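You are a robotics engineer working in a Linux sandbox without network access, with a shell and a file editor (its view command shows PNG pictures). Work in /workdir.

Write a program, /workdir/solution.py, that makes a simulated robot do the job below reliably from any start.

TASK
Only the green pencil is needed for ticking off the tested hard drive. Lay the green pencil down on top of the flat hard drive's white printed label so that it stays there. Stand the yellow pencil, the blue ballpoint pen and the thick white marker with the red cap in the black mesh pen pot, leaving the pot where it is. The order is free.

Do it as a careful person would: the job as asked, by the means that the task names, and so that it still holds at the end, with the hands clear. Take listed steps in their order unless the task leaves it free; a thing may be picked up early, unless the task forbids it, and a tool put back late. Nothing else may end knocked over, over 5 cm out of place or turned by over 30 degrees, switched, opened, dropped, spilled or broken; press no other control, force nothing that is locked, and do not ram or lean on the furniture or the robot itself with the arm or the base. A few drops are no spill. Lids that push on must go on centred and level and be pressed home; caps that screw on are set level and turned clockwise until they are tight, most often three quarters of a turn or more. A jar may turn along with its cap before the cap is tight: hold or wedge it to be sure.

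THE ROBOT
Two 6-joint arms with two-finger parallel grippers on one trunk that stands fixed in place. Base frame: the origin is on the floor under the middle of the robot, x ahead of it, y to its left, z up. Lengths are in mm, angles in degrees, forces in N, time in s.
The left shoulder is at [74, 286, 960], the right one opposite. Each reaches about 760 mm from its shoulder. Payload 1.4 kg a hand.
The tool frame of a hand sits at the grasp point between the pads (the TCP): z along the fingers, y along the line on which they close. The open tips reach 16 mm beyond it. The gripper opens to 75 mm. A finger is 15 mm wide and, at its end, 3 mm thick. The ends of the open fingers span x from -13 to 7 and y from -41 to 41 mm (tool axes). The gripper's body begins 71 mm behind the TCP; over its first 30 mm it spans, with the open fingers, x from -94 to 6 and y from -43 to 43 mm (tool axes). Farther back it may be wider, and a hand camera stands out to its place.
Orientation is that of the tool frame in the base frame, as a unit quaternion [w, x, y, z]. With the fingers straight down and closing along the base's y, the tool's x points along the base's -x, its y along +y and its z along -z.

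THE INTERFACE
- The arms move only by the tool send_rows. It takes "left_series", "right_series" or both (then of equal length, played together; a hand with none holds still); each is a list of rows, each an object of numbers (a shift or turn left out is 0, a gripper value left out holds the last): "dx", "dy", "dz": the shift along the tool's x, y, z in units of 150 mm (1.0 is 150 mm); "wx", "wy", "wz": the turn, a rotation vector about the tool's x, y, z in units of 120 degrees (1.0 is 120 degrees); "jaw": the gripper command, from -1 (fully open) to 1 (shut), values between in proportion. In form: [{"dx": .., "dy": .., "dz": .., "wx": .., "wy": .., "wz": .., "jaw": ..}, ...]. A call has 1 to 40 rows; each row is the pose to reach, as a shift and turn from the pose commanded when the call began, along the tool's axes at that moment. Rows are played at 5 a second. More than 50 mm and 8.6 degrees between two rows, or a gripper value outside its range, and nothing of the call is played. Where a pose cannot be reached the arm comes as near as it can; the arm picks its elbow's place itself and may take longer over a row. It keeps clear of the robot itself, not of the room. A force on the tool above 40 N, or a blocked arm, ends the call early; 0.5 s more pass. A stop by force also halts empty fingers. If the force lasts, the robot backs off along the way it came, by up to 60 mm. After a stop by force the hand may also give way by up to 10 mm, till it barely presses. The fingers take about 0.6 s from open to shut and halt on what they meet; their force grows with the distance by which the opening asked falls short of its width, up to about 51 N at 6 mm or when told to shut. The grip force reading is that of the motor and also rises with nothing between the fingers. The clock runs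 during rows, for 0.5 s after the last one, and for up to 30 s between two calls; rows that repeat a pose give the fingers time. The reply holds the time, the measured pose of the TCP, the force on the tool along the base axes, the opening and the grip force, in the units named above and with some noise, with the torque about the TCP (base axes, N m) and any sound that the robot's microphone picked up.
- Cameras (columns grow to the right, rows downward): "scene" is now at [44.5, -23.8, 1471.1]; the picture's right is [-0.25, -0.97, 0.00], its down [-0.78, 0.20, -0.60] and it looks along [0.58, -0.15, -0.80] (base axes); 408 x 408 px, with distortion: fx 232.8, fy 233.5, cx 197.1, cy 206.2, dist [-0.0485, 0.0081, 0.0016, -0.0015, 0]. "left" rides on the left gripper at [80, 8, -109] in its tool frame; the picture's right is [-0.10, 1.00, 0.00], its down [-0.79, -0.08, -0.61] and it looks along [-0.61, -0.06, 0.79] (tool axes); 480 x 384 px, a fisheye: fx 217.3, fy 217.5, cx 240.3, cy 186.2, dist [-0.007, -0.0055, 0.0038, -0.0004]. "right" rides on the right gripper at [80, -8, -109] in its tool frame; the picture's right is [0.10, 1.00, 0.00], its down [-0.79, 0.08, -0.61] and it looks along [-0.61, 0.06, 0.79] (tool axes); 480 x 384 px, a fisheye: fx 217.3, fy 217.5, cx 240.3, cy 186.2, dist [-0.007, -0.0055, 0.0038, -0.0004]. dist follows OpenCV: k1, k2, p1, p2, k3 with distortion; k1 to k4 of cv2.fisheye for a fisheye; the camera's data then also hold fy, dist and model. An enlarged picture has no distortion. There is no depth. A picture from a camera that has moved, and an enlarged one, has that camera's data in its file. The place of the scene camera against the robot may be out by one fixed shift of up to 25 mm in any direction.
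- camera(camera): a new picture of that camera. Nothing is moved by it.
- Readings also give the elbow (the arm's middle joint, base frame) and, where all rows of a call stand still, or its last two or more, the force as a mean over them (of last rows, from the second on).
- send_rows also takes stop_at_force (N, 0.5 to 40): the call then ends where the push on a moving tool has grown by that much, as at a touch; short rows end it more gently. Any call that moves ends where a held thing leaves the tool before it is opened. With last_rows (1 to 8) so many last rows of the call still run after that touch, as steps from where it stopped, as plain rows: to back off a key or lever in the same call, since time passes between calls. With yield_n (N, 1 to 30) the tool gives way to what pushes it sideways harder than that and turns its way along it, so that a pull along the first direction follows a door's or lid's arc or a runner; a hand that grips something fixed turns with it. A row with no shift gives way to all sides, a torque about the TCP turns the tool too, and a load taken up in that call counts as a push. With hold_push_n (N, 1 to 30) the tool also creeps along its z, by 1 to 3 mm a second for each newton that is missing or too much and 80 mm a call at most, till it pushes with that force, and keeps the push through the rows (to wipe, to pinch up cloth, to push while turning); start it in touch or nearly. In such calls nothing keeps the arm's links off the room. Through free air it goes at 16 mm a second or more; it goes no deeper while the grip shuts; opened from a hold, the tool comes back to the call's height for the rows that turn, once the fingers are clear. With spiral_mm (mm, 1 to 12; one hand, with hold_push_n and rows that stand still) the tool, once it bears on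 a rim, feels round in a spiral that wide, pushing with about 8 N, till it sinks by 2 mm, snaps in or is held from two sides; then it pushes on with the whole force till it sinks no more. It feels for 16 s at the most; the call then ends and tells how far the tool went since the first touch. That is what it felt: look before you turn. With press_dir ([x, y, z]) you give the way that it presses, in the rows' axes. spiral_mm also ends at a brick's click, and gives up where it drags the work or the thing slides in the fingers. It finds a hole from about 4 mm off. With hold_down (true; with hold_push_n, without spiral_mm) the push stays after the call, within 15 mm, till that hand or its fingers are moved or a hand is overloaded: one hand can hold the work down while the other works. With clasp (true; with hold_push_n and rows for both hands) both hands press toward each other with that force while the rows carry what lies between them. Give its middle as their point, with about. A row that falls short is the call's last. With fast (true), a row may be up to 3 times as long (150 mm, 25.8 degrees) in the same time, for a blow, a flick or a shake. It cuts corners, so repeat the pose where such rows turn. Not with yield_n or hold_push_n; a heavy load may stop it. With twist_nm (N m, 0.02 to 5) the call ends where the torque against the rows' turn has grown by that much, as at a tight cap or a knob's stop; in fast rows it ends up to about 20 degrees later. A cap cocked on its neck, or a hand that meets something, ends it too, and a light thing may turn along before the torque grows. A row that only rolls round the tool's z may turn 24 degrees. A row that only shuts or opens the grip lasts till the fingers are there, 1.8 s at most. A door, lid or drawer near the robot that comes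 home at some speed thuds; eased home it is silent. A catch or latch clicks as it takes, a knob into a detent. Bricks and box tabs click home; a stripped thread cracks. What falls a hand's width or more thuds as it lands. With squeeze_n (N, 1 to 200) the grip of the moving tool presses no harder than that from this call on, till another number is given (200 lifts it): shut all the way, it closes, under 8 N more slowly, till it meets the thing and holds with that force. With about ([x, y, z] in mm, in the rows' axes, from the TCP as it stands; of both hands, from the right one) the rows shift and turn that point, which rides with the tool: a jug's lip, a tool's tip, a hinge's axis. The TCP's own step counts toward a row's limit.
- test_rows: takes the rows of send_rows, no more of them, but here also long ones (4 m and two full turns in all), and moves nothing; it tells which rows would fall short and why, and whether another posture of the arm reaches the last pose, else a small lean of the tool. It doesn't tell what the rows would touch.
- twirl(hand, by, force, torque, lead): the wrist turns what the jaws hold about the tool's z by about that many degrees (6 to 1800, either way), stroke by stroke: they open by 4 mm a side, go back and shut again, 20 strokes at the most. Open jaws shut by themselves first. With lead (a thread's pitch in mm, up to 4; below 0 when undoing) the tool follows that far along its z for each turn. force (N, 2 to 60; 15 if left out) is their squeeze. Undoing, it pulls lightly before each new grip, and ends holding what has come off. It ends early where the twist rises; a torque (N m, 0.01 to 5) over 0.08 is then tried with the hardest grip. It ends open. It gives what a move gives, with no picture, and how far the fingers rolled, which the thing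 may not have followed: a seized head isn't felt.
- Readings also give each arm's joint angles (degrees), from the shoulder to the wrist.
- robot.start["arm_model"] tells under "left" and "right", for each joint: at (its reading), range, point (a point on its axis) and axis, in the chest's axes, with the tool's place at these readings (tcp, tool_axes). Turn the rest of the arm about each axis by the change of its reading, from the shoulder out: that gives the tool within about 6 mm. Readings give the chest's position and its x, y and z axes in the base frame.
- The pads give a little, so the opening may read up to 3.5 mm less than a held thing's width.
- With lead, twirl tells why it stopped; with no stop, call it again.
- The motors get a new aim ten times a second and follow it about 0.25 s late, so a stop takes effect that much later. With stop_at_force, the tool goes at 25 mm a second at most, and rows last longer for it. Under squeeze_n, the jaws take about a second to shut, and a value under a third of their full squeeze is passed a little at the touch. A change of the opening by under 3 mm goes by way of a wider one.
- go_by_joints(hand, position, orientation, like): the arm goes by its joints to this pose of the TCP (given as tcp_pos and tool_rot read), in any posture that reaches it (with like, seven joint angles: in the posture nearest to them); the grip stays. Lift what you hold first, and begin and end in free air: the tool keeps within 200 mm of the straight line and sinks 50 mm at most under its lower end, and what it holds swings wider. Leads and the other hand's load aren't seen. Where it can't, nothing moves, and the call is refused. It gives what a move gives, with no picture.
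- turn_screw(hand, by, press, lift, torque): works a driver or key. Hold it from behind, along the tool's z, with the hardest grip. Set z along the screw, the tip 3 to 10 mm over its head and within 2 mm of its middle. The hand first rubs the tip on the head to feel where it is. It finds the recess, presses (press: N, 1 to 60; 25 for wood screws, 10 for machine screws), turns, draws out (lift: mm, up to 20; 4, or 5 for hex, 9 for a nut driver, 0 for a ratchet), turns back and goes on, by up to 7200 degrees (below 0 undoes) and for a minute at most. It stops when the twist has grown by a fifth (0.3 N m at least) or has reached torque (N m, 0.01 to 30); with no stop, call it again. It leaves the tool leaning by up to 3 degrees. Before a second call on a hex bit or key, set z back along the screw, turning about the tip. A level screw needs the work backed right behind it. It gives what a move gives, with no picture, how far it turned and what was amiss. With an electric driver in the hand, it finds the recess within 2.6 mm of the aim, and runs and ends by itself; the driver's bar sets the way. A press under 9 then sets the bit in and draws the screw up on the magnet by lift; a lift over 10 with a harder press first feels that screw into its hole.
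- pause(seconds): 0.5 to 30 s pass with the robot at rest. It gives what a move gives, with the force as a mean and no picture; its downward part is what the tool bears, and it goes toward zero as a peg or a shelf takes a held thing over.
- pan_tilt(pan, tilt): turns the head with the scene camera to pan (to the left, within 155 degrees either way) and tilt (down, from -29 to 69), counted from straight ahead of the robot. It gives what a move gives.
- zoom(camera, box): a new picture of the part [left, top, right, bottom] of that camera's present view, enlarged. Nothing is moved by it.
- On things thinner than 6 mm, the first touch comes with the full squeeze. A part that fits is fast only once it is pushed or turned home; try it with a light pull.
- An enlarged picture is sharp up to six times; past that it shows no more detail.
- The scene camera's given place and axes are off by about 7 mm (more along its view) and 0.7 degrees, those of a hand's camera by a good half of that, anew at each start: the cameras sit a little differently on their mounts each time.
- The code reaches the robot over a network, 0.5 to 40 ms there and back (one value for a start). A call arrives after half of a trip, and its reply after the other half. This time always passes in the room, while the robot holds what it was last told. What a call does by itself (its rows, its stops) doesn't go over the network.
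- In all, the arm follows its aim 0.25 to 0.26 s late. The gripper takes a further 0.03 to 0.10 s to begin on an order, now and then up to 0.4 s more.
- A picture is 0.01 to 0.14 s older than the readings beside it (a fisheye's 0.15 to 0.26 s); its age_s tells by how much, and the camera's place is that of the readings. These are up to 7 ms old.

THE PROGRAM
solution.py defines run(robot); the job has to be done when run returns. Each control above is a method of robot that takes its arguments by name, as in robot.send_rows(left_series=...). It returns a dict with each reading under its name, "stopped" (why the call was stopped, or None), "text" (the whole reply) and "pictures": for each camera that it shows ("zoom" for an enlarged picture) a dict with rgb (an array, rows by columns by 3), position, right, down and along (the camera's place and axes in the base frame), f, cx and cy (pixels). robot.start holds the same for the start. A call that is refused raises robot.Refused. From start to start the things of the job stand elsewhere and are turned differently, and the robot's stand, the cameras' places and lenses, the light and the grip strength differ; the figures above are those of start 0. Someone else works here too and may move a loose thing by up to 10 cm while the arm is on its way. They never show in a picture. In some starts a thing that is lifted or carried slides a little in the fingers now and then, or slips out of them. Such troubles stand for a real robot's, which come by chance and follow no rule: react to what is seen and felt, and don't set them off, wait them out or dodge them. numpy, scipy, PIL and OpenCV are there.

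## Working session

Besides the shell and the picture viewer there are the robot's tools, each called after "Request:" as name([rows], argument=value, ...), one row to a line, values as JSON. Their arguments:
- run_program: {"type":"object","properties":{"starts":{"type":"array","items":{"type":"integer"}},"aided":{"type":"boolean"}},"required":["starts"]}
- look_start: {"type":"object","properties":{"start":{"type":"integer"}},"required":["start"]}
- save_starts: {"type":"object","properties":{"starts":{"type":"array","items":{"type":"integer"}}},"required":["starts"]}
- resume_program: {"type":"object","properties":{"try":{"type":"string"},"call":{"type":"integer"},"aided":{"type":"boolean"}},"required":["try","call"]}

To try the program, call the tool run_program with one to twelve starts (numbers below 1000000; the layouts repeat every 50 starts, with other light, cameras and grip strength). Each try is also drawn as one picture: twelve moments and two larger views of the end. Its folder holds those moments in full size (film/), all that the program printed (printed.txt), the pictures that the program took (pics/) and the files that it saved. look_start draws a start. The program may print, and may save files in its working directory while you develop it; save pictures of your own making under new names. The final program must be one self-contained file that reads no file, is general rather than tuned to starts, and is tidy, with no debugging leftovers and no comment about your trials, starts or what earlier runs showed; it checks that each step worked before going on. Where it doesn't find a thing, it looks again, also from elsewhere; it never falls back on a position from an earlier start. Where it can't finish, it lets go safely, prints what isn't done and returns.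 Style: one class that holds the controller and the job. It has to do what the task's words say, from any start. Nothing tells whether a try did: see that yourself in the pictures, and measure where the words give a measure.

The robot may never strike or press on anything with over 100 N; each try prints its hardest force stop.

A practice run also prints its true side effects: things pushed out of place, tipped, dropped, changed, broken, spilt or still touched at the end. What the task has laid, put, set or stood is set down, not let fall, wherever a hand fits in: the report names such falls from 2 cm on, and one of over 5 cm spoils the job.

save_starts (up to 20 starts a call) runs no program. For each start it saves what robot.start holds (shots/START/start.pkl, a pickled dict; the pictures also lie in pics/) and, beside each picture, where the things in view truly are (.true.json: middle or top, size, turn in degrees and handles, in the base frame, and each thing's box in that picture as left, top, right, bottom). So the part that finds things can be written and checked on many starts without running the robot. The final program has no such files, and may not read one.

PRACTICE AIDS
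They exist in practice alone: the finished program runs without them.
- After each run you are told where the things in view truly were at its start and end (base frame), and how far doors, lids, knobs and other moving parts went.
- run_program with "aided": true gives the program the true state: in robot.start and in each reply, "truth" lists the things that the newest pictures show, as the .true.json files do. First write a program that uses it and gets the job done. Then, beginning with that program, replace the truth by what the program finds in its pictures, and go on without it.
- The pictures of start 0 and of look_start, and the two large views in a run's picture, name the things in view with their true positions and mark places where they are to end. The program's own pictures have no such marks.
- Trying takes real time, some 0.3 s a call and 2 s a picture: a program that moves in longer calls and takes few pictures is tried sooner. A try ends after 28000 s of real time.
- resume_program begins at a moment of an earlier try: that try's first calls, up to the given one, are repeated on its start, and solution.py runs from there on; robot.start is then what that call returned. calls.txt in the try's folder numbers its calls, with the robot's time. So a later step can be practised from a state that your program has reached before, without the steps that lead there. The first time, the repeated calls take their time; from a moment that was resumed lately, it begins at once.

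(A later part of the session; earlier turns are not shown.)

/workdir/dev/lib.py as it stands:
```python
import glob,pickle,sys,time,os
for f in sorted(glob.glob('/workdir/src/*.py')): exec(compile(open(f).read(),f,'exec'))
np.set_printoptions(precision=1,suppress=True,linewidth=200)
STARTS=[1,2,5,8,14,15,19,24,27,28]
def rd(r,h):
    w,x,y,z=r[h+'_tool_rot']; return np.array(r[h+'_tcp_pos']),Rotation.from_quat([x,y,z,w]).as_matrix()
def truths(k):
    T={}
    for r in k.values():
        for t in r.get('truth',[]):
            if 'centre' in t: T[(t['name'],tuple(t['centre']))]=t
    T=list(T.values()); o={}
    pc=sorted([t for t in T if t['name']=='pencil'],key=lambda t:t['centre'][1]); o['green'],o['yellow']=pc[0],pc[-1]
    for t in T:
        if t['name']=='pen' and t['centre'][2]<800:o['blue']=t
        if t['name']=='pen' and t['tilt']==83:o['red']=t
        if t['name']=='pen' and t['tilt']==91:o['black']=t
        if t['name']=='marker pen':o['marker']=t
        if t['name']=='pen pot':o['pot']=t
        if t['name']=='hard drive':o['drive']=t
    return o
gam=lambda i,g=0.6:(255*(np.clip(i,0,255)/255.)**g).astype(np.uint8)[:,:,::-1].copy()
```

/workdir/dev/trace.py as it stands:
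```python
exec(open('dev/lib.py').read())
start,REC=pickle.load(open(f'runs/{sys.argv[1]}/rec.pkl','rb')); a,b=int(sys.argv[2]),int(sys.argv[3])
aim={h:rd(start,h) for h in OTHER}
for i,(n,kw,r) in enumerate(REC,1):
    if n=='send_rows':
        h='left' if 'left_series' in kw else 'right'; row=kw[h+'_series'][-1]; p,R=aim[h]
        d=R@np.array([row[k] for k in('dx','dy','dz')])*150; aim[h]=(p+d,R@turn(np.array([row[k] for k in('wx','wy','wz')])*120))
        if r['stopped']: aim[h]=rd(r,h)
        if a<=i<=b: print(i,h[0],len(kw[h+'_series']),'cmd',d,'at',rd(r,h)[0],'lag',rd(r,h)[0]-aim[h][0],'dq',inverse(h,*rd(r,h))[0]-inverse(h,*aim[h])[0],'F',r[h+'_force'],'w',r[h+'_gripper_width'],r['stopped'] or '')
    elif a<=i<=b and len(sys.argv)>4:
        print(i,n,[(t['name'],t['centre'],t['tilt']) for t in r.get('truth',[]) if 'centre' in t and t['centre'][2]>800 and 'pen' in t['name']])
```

```bash
cd /workdir && python - <<'E'
import cv2,numpy as np
ims=[cv2.imread(f'runs/042_start313/dbg_{n}.jpg') for n in('235_held','253_unseen','289_unseen','319_held')]
ims=[i[:,:1224] for i in ims]
W=max(i.shape[1] for i in ims)
cv2.imwrite('/tmp/p.png',cv2.resize(np.vstack([np.pad(i,((0,0),(0,W-i.shape[1]),(0,0))) for i in ims]),None,fx=.75,fy=.75))
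E
python dev/trace.py 042_start313 226 296 | grep " l "
```

```text
226 l 9 cmd [ 0.  0. 85.] at [474.1 295.6 847.1] lag [-3.4 -0.7 -8.5] dq [-0.1  1.   0.3 -0.1  0.2 -0. ] F [0.1, -0.6, -3.4] w 6.6 
227 l 37 cmd [ 151.4 -115.5  250.4] at [ 627.   183.3 1109.7] lag [-1.9  2.6  3.7] dq [ 0.3 -0.7  0.5  0.1 -0.  -0.2] F [-6.4, 0.2, -1.0] w 6.6 
228 l 3 cmd [  1.4  -3.3 -18.7] at [ 628.3  179.9 1095.8] lag [-2.   2.5  8.4] dq [ 0.3 -1.1 -0.1  1.2 -0.1  0.3] F [0.6, 0.6, 2.2] w 6.6 
236 l 11 cmd [-18.1   5.3  31. ] at [ 617.6  182.9 1108.9] lag [ 5.4  0.2 -9.4] dq [ 0.3  0.7  1.6 -2.6 -1.  -1.2] F [-4.8, 0.0, -5.6] w 6.6 
237 l 3 cmd [ -6.   -1.5 -15.6] at [ 617.   182.8 1110. ] lag [10.8  1.6  7.3] dq [ 0.7  4.9 -8.9  3.3 -2.  -2.4] F [1.7, 0.3, 0.2] w 6.6 
254 l 4 cmd [-1.9  5.1 15.3] at [ 611.2  187.3 1135.7] lag [ 6.9  1.  17.7] dq [  0.5   6.8 -15.4   6.6  -1.4  -2.2] F [-9.9, -1.4, -5.1] w 6.6 
255 l 5 cmd [ -7.2  -2.4 -42.7] at [ 608.7  186.2 1090.5] lag [11.6  2.3 15.1] dq [ 0.8  4.3 -9.   3.1 -2.2 -2.6] F [7.4, 1.8, 4.0] w 6.6 
272 l 4 cmd [ 7.2  2.4 42.7] at [ 612.5  188.2 1139.3] lag [ 8.2  1.9 21.3] dq [  0.6   9.  -20.1   8.7  -1.8  -1.6] F [-5.1, -0.3, -1.4] w 6.6 
273 l 5 cmd [ -8.5  -3.3 -46.3] at [ 607.   186.3 1087. ] lag [11.2  3.3 15.2] dq [  1.    4.8 -10.1   4.3  -2.6  -2.4] F [13.2, 3.4, 6.3] w 6.6 
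290 l 4 cmd [ 8.5  3.3 46.3] at [ 610.9  187.5 1142.1] lag [ 6.6  1.2 24.1] dq [  0.6   7.2 -17.1   6.9  -1.7  -2.3] F [-5.2, -1.1, -2.1] w 6.6 
291 l 6 cmd [ -6.9  -2.6 -49.1] at [ 607.9  185.9 1088.5] lag [10.5  2.2 19.5] dq [  0.9   4.4 -10.1   4.1  -2.6  -3. ] F [3.9, 1.8, 2.1] w 6.6 
292 l 3 cmd [0. 0. 0.] at [ 607.8  185.8 1088.4] lag [10.4  2.1 19.4] dq [  0.9   4.4 -10.    4.   -2.6  -3. ] F [5.5, 0.8, 2.0] w 6.6 
293 l 2 cmd [ 0.  -0.   8.7] at [ 605.8  185.7 1100.4] lag [ 8.4  2.  22.7] dq [ 0.9  3.7 -9.5  3.5 -2.7 -2.9] F [-4.0, -0.6, -3.3] w 6.6 
```

View /tmp/p.png

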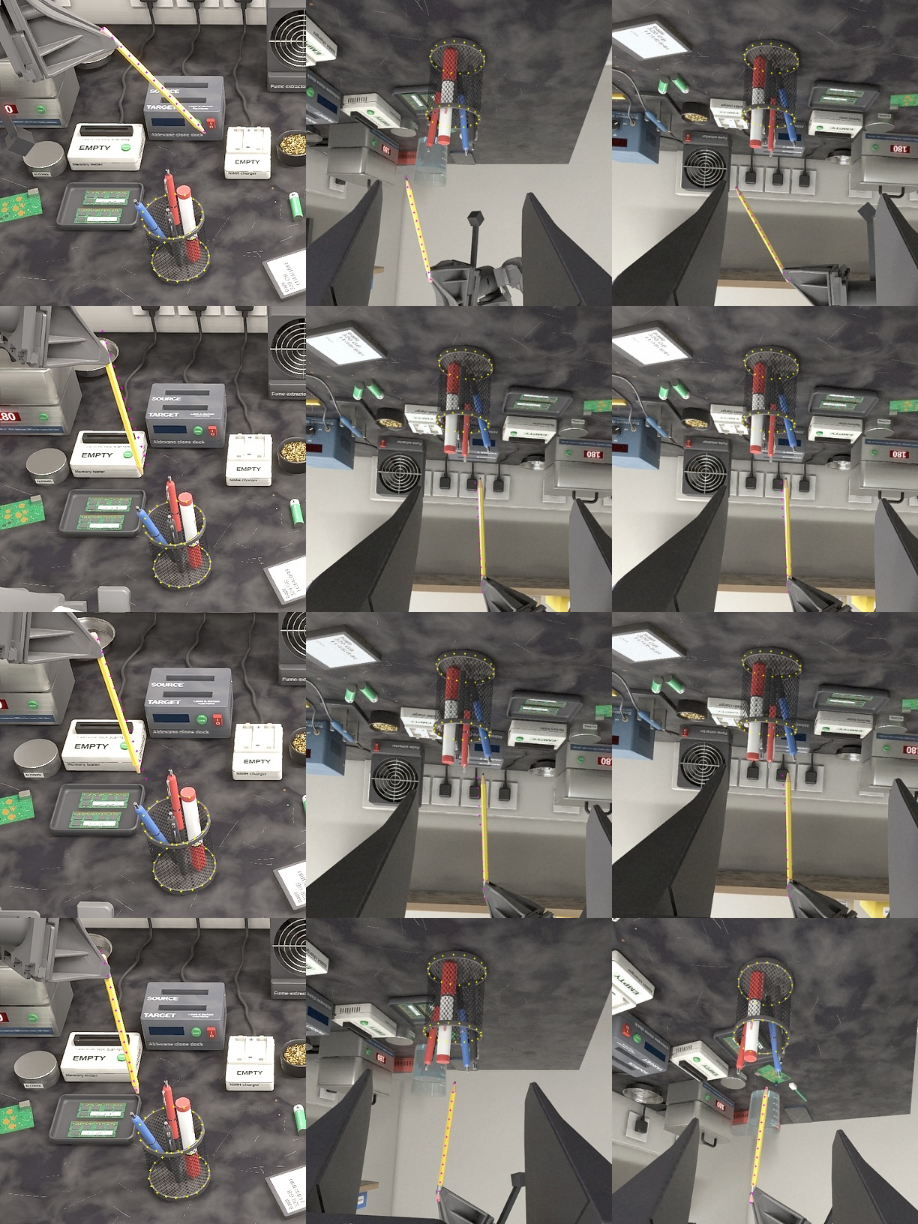

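```bash
cd /workdir; ls; ls src dev runs | head -150; wc -l src/*.py solution.py
```

```text
__pycache__
dev
pics
runs
shots
solution.py
src
src_v1
src_v2
src_v3
src_v4
src_v5
src_v6
src_v7
start0
view
dev:
base.py
camerr.py
cat.py
exp1.py
exp2.py
exp3.py
exp_blue.py
exp_release.py
exp_show.py
geo.py
grip.py
heldset.pkl
hooks.py
kin.py
layouts.py
lib.py
maps
maps2
maps_of.py
mk.sh
mk_exp.sh
mk_heldset.py
mk_maps2.py
mk_potset.py
mk_replay.py
mk_viewset.py
mont.py
ortho_t.py
pics.py
potset.pkl
reg_t.py
rel2.py
rel3.py
rel_true.py
releases.py
replay.py
sets
show_pot.py
show_pot2.py
show_tv.py
survey.pkl
t_250.py
t_284.py
t_34.py
t_black.py
t_black2.py
t_black3.py
t_clutter.py
t_cover.py
t_crops.py
t_dbg.py
t_false.py
t_held.py
t_ik.py
t_label.py
t_map.py
t_pens.py
t_plan.py
t_plot.py
t_rings.py
t_scores.py
t_shown.py
t_strips.py
t_tips.py
t_tips2.py
t_views.py
t_watch.py
touches.py
trace.py
v.sh

runs:
002_start1
004_start0
005_start11
005_start4
006_start11
006_start4
007_start1
007_start14
007_start15
007_start19
007_start2
007_start24
007_start27
007_start28
007_start5
007_start8
008_start0
009_start8
010_start1
010_start21
010_start3
010_start8
011_start0
011_start11
011_start18
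011_start2
011_start24
011_start5
012_start5
013_start0
013_start11
013_start14
013_start18
013_start2
013_start23
013_start24
013_start7
014_start1
014_start10
014_start12
014_start13
014_start3
014_start4
014_start5
014_start50
014_start6
014_start68
014_start8
014_start9
015_start10
015_start15
015_start16
015_start17
015_start19
015_start20
015_start22
015_start25
015_start26
015_start27
015_start28
015_start29
016_start100
016_start102
016_start103
016_start105
016_start107
016_start108
016_start111
016_start114
016_start118
016_start121
016_start123
016_start124
017_start100
017_start102
017_start114
017_start123
    67 src/00_head.py
    95 src/10_geometry.py
   198 src/20_pictures.py
   360 src/30_things.py
   102 src/40_grips.py
   731 src/50_job.py
  1660 solution.py
  3213 total
```

```bash
cd /workdir; cat src/00_head.py src/10_geometry.py src/20_pictures.py
```

```text
"""Stands three pens in the mesh pot and lays the green pencil on the hard drive's label."""

from collections import Counter
from contextlib import suppress
from functools import cache
from itertools import product

import cv2
import numpy as np
from scipy import ndimage
from scipy.optimize import least_squares
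from scipy.spatial import cKDTree
from scipy.spatial.transform import Rotation

UP = np.array([0.0, 0.0, 1.0])

# The arms. Joints: base turn, shoulder, elbow, wrist pitch, wrist yaw, roll.
ARM_BASE = {"left": np.array([60.0, 300.0, 960.0]), "right": np.array([60.0, -300.0, 960.0])}
SHOULDER, UPPER_ARM, FOREARM, WRIST_LINK, LONGEST_SPAN = 20.0, 264.0, 252.2, 74.0, 507.0
FOREARM_BEND = np.radians(13.76)
WRIST_TO_TCP = np.array([44.0, 0.0, 166.3])
JOINT_RANGE = np.array([[-140, 140], [-88, 118], [30, 175], [-88, 88], [-88, 88], [-118, 118]], float)
ARM_BALLS = np.array([45, 35, 42, 35, 35, 35, 45.0])
NEAREST_X = 260.0
OTHER = {"left": "right", "right": "left"}

# The bench, as deep as the arms can work on it, and the map: a top view of it at 1 mm a pixel.
BENCH_Z, WORK_DEPTH = 760.0, 350.0
MAP_CORNER, MAP_SIZE = np.array([280.0, -600.0]), (650, 1220)
FIELD_OF_VIEW = 60.0
GRAZING = 2.6

# The hand, in tool axes. A finger's outline is given as (z, least x, greatest x, thickness).
TIP_CORNER = np.array([5.5, 1.8, 16.0])
FINGER = np.array([[16, -10, 6, 3], [0, -16, 7, 7], [-20, -30, 7, 13], [-40, -52, 7, 20], [-62, -92, 7, 28]], float)
CAMERA_AT = np.array([80.0, 0.0, -109.0])
FULL_OPENING, SQUEEZE = 75.0, 25.0
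LAYING_ROLLS = (0, -5, 5, -10, 10, -15, 15)

# The pens: length, radius, where they are gripped to be stood up, and their coloured parts as
# (from, to, radius, colour, weight), the main part first. Places count from the rear end.
PENCIL_PAINT = (23, 158)
PENCIL_ENDS = [(0, 10.5, 3.8, "light", 0.15), (0, 10.5, 3.8, "red", 0.1), (158, 167, 2.5, "light", 0.05)]
PENS = {
    "marker": dict(name="white marker", length=135, radius=9.0, grips=(17, 118), parts=[
        (88, 135, 9.5, "red", 0.45), (8, 86, 9.0, "white", 0.4), (0, 8, 9.0, "red", 0.15)]),
    "blue": dict(name="blue ballpoint pen", length=142, radius=5.0, grips=(14, 115), parts=[
        (9, 92, 5.0, "blue", 0.75), (94, 130, 4.8, "outline", 0.2), (1, 8, 2.2, "light", 0.05)]),
    "yellow": dict(name="yellow pencil", length=172, radius=3.8, grips=(15, 147), parts=[
        (*PENCIL_PAINT, 3.8, "yellow", 0.7), *PENCIL_ENDS]),
    "green": dict(name="green pencil", length=172, radius=3.8, parts=[
        (*PENCIL_PAINT, 3.8, "green", 0.7), *PENCIL_ENDS]),
    "red": dict(name="red ballpoint pen", length=142, radius=5.0, parts=[(9, 92, 5.0, "red", 1.0)]),
    "black": dict(name="black ballpoint pen", length=142, radius=5.0, parts=[
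        (10, 124, 5.0, "outline", 0.45), (10, 124, 5.0, "dark", 0.45), (1, 8, 2.2, "light", 0.1)]),
}

# The pot and the drive.
POT_FLOOR, POT_RIM, POT_INSIDE, POT_OUTSIDE = BENCH_Z + 4, BENCH_Z + 98, 37.0, 41.0
POT_RINGS = ((39.5, BENCH_Z + 95), (40.5, BENCH_Z + 6))
SLOT_LEVELS, SLANT = np.linspace(0.14, 1.45, 9)[:, None], 0.6
DRIVE_TOP, DRIVE_SIZE, LABEL_SIZE = BENCH_Z + 9.5, np.array([112.0, 72.0]), np.array([79.5, 62.5])

# The job: these go into the pot, the one that is gripped highest last. The pens that are in it get a wider berth.
FOR_THE_POT = ("blue", "marker", "yellow")
JOB, TRIES_IN_A_ROW = (*FOR_THE_POT, "green"), 5
BERTH = {"red": 4.0, "black": 5.0}

# ---------------------------------------------------------------- geometry


def unit(v):
    v = np.asarray(v, float)
    return v / np.maximum(np.linalg.norm(v, axis=-1, keepdims=True), 1e-9)


def level(azimuth):
    """Horizontal unit vector(s) at an azimuth in degrees."""
    a = np.radians(azimuth)
    return np.stack([np.cos(a), np.sin(a), np.zeros_like(a)], -1)


def bearing(v):
    return np.degrees(np.arctan2(v[..., 1], v[..., 0]))


def turn(rotvec):
    """Rotation matrix (or matrices) of a rotation vector in degrees."""
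    return Rotation.from_rotvec(np.asarray(rotvec, float), degrees=True).as_matrix()


def rotvec(matrix):
    return Rotation.from_matrix(matrix).as_rotvec(degrees=True)


def apply(matrix, v):
    return np.einsum("...ij,...j->...i", matrix, v)


def tool_axes(azimuth, tilt):
    """Tool whose fingers lean from straight down toward an azimuth, with the camera on the other side."""
    t = np.radians(tilt)[..., None]
    z = np.sin(t) * level(azimuth) - np.cos(t) * UP
    x = -np.cos(t) * level(azimuth) - np.sin(t) * UP
    return np.stack([x, np.cross(z, x), z], -1)


def combinations(*values):
    """All combinations of the given values, as one flat array for each."""
    return [g.ravel() for g in np.meshgrid(*[np.asarray(v, float) for v in values], indexing="ij")]


def forward(hand, q):
    """TCP, tool axes and (elbow, wrist pitch joint, wrist centre, wrist yaw axis) for joint angles q."""
    a = np.radians(q)[..., None]
    out = level(q[..., 0])

    def pitched(angle):
        return np.cos(angle) * out - np.sin(angle) * UP

    fore = a[..., 1, :] + a[..., 2, :] - np.pi / 2
    pitch = fore + a[..., 3, :]
    elbow = ARM_BASE[hand] + SHOULDER * out + UPPER_ARM * pitched(a[..., 1, :] - np.pi / 2)
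    knuckle = elbow + FOREARM * pitched(fore - FOREARM_BEND)
    wrist = knuckle + WRIST_LINK * pitched(pitch)
    z = np.cos(a[..., 4, :]) * pitched(pitch) + np.sin(a[..., 4, :]) * np.cross(UP, out)
    yaw_axis = pitched(pitch + np.pi / 2)
    x = np.cos(a[..., 5, :]) * yaw_axis + np.sin(a[..., 5, :]) * np.cross(z, yaw_axis)
    axes = np.stack([x, np.cross(z, x), z], -1)
    return wrist + apply(axes, WRIST_TO_TCP), axes, (elbow, knuckle, wrist, yaw_axis)


def inverse(hand, tcp, axes):
    """Joint angles for a pose, and the degrees left to the nearest joint limit (below 0: out of reach)."""
    x, z = axes[..., 0], axes[..., 2]
    wrist = tcp - apply(axes, WRIST_TO_TCP) - ARM_BASE[hand]
    out = level(bearing(wrist))
    pitch = np.arctan2(-z[..., 2], (z * out).sum(-1))
    pitch = pitch + 2 * np.pi * (pitch < -np.pi / 2)
    ahead = (wrist * out).sum(-1) - SHOULDER - WRIST_LINK * np.cos(pitch)
    above = wrist[..., 2] + WRIST_LINK * np.sin(pitch)
    span = np.hypot(ahead, above)

    def corner(a, b, opposite):
        return np.arccos(np.clip((a * a + b * b - opposite * opposite) / (2 * a * b), -1, 1))

    shoulder = np.arctan2(ahead, above) - corner(UPPER_ARM, span, FOREARM)
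    elbow = np.pi - corner(UPPER_ARM, FOREARM, span) + FOREARM_BEND
    yaw_axis = -np.sin(pitch)[..., None] * out - np.cos(pitch)[..., None] * UP
    yaw = np.arcsin(np.clip((z * np.cross(UP, out)).sum(-1), -1, 1))
    roll = np.arctan2((x * np.cross(z, yaw_axis)).sum(-1), (x * yaw_axis).sum(-1))
    q = np.degrees(np.stack([np.radians(bearing(wrist)), shoulder, elbow,
                             pitch - shoulder - elbow + np.pi / 2, yaw, roll], -1))
    return q, np.minimum(q - JOINT_RANGE[:, 0], JOINT_RANGE[:, 1] - q).min(-1)


def within_reach(hand, tcp, axes):
    """The pose, drawn back as far as it takes to keep the elbow bent: a straight arm reads friction as great force."""
    q = inverse(hand, tcp, axes)[0]
    reached, _, (_, knuckle, _, _) = forward(hand, q)
    span = np.linalg.norm(knuckle + tcp - reached - ARM_BASE[hand] - SHOULDER * level(q[0]))
    return tcp - max(span - LONGEST_SPAN, 0) * level(q[0]), axes


# ---------------------------------------------------------------- pictures
# A view is a picture's dict with "axes" (columns: right, down, along) and "position" in the map's frame.


def as_view(picture):
    axes = np.array([picture["right"], picture["down"], picture["along"]], float).T
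    return dict(picture, axes=Rotation.from_matrix(axes).as_matrix(), position=np.array(picture["position"], float),
                cx=picture["cx"] - 0.5, cy=picture["cy"] - 0.5)


def project(view, points):
    """Pixels (column, row) of points."""
    local = (points - view["position"]) @ view["axes"]
    x, y, z = local[..., 0], local[..., 1], local[..., 2]
    k = view.get("dist")
    if view.get("model") == "fisheye":
        r = np.hypot(x, y) + 1e-9
        angle = np.arctan2(r, z)
        a2 = angle * angle
        scale = angle * (1 + a2 * (k[0] + a2 * (k[1] + a2 * (k[2] + a2 * k[3])))) / r
        u, v = x * scale, y * scale
    else:
        u, v = x / np.maximum(z, 1e-3), y / np.maximum(z, 1e-3)
        if k is not None:
            r2 = u * u + v * v
            scale = 1 + r2 * (k[0] + r2 * (k[1] + r2 * k[4]))
            u, v = (u * scale + 2 * k[2] * u * v + k[3] * (r2 + 2 * u * u),
                    v * scale + k[2] * (r2 + 2 * v * v) + 2 * k[3] * u * v)
    return np.stack([view["cx"] + view["f"] * u, view["cy"] + view.get("fy", view["f"]) * v], -1)


def in_picture(view, points, border=2):
    size = np.array(view["rgb"].shape[1::-1])
    pixels = project(view, points)
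    ahead = unit(points - view["position"]) @ view["axes"][:, 2] > np.cos(np.radians(FIELD_OF_VIEW))
    return ahead & (pixels >= border).all(-1) & (pixels <= size - 1 - border).all(-1)


def sample(image, pixels):
    """Bilinear values of an image at an array of pixels of any shape; 0 outside."""
    flat = pixels.reshape(-1, 2).astype(np.float32)
    grid = np.concatenate([flat, np.zeros((-len(flat) % 1024, 2), np.float32)]).reshape(-1, 1024, 2)
    values = cv2.remap(image, grid, None, cv2.INTER_LINEAR)
    return values.reshape((-1,) + image.shape[2:])[:len(flat)].reshape(pixels.shape[:-1] + image.shape[2:])


def on_plane(origin, rays, height):
    return origin + rays * ((height - origin[2]) / rays[..., 2:])


def blur(image, sigma):
    return cv2.GaussianBlur(image, (0, 0), sigma)


def map_points(height, step=1):
    """The map's grid at a height: rows run along x and columns along y."""
    x, y = np.meshgrid(np.arange(0, MAP_SIZE[0], step), np.arange(0, MAP_SIZE[1], step), indexing="ij")
    return np.stack([x + MAP_CORNER[0], y + MAP_CORNER[1], np.full(x.shape, float(height))], -1)


def parallax(views, point):
    """The sine of the widest angle, seen from above, between the lines from a point to the cameras."""
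    sides = np.reshape([level(bearing(view["position"] - point)) for view in views], (-1, 3))
    return np.abs(np.cross(sides[:, None], sides)).max(initial=0)


def zoom_box(view, points):
    """The square part of a view that shows the points."""
    pixels, size = project(view, points), np.array(view["rgb"].shape[1::-1])
    half = np.clip(np.ptp(pixels, axis=0).max() / 2 + 8, 34, 115)
    middle = np.clip((pixels.min(0) + pixels.max(0)) / 2, half, size - 1 - half)
    return np.concatenate([middle - half, middle + half])


def tile_boxes(view):
    """Parts of the scene camera's view that cover the map at about its grain when enlarged."""
    corners = project(view, map_points(BENCH_Z)[[10, -20]][:, [40, -40]]).reshape(-1, 2)
    size = view["rgb"].shape[0] * view["f"] / 1050
    low, high = corners.min(0).clip(0), corners.max(0).clip(0, view["rgb"].shape[0] - 1)
    counts = np.ceil((high - low - size) / (0.94 * size)).astype(int) + 1
    return [[u, v, u + size, v + size] for u, v in product(*map(np.linspace, low, high - size, counts))]


def top_view(tiles):
    """Blends views from one place into one that looks straight down from there, at 1 mm a pixel on the bench."""
    points = map_points(BENCH_Z)
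    total, weights = 0.0, 1e-6
    for tile in tiles:
        weight = cv2.distanceTransform(in_picture(tile, points).astype(np.uint8), cv2.DIST_L2, 3).clip(0, 200) ** 2
        total = total + weight[..., None] * sample(tile["rgb"].astype(np.float32), project(tile, points))
        weights = weights + weight[..., None]
    eye = tiles[0]["position"]
    return dict(rgb=(total / weights).astype(np.float32), position=eye, f=eye[2] - BENCH_Z,
                axes=np.array([[0.0, 1, 0], [1, 0, 0], [0, 0, -1]]),
                cx=eye[1] - MAP_CORNER[1], cy=eye[0] - MAP_CORNER[0])


def log_grey(view):
    return np.log(view["rgb"].astype(np.float32).mean(-1) + 8)


def grain(image, valid):
    """The fine pattern of a top view, at even contrast."""
    mask = valid.astype(np.float32)

    def smooth(values, sigma):
        return blur(values * mask, sigma) / (blur(mask, sigma) + 1e-4)

    band = smooth(image, 1.5) - smooth(image, 6)
    return band / np.sqrt(smooth(band * band, 6) + 1e-4) * mask


def match_grain(view, hidden, bench, reach, half):
    """Pairs of (ray in the view's own axes, point on the bench) from patches that the view shares with the map."""
    points = map_points(BENCH_Z)
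    pixels = project(view, points)
    distance = np.linalg.norm(points - view["position"], axis=-1)
    valid = in_picture(view, points) & (sample(hidden, pixels) == 0)
    valid &= distance < GRAZING * (view["position"][2] - BENCH_Z)
    pattern = grain(sample(log_grey(view), pixels), valid)
    whole = cv2.blur(valid.astype(np.float32), (2 * half, 2 * half)) > 0.85
    bench = np.pad(bench, reach)
    seen, found = [], []
    for i in range(half, MAP_SIZE[0] - half, half):
        for j in range(half, MAP_SIZE[1] - half, half):
            if not whole[i, j]:
                continue
            fit = cv2.matchTemplate(bench[i - half:i + half + 2 * reach + 1, j - half:j + half + 2 * reach + 1],
                                    pattern[i - half:i + half + 1, j - half:j + half + 1], cv2.TM_CCORR_NORMED)
            a, b = np.unravel_index(np.argmax(fit), fit.shape)
            if 0 < a < 2 * reach and 0 < b < 2 * reach and fit[a, b] > 0.35:
                shift = [a - reach + peak_offset(fit[a - 1:a + 2, b]), b - reach + peak_offset(fit[a, b - 1:b + 2]), 0]
                seen.append(points[i, j])
                found.append(points[i, j] + shift)
    seen, found = np.reshape(seen, (-1, 3)), np.reshape(found, (-1, 3))
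    if reach > 5 and len(seen) >= 6:
        _, agree = cv2.estimateAffine2D(seen[:, :2].astype(np.float32), found[:, :2].astype(np.float32),
                                        ransacReprojThreshold=6 if reach > 20 else 4)
        seen, found = seen[agree.ravel() > 0], found[agree.ravel() > 0]
    return (seen - view["position"]) @ view["axes"], found


def peak_offset(three):
    return 0.5 * (three[0] - three[2]) / (three[0] - 2 * three[1] + three[2] - 1e-9)


def moved(view, pivot, change):
    """The view after a turn (first three numbers) about a pivot and a shift (last three)."""
    spin = turn(change[:3])
    return dict(view, axes=spin @ view["axes"], position=pivot + spin @ (view["position"] - pivot) + change[3:])


def register(view, hidden, bench, pivot, doubt):
    """Turn about the pivot and shift that fit a hand's view to the map; None if none does."""
    change = np.zeros(6)
    for reach, half in ((doubt, 22), (10, 16), (4, 16)):
        rays, points = match_grain(moved(view, pivot, change), hidden, bench, reach, half)
        if len(rays) < 6:
            return None

        def misfit(x):
            shifted = moved(view, pivot, x)
            gap = on_plane(shifted["position"], rays @ shifted["axes"].T, BENCH_Z) - points
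            return np.concatenate([gap[:, :2].ravel(), x[:3] / doubt * 10, x[3:] / doubt * 2])

        result = least_squares(misfit, change, loss="cauchy", f_scale=3 if reach > 10 else 0.8)
        change = result.x
    good = np.linalg.norm(result.fun[:-6].reshape(-1, 2), axis=1) < 1.2
    return change if good.sum() >= 20 and good.mean() > 0.25 else None


def finger_tip(view, guess):
    """Pixel of the dark fingertip near a guess, against a light background; None if it does not stand out."""
    left, top = np.maximum(np.round(guess).astype(int) - 55, 0)
    window = blur(view["rgb"].astype(np.float32).mean(-1), 0.7)[top:top + 120, left:left + 110]
    back, finger = np.median(window[:10]), np.percentile(window, 2)
    _, labels = cv2.connectedComponents((window < (back + finger) / 2).astype(np.uint8))
    rows, columns = np.nonzero(labels == np.bincount(labels[-1], minlength=2)[1:].argmax() + 1)
    if back < 1.4 * finger + 6 or len(rows) < 150 or rows.min() < 10:
        return None
    end = rows < rows.min() + 5
    if np.ptp(columns[end]) > 20:
        return None
    return np.array([left + columns[end].mean(), top + rows[end].mean() - 2.8])


def own_hand_mask(view, tcp, axes, opening):
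    """The pixels of a hand's view that its own fingers and body cover."""
    mask = np.zeros(view["rgb"].shape[:2], np.uint8)
    parts = [[[x, side * (opening / 2 + y), z + 2] for z, low, high, thick in FINGER[i:i + 2]
              for x in (low - 2, high + 2) for y in (-3, thick + 3)] for side in (-1, 1) for i in range(4)]
    parts.append([[x, y, z] for x in (-94, 10) for y in np.linspace(-75, 75, 7) for z in (-60, -100)])
    for part in parts:
        outline = project(view, tcp + np.array(part) @ axes.T).clip(-3000, 3000)
        cv2.fillConvexPoly(mask, cv2.convexHull(outline.astype(np.int32)), 1)
    return mask
```

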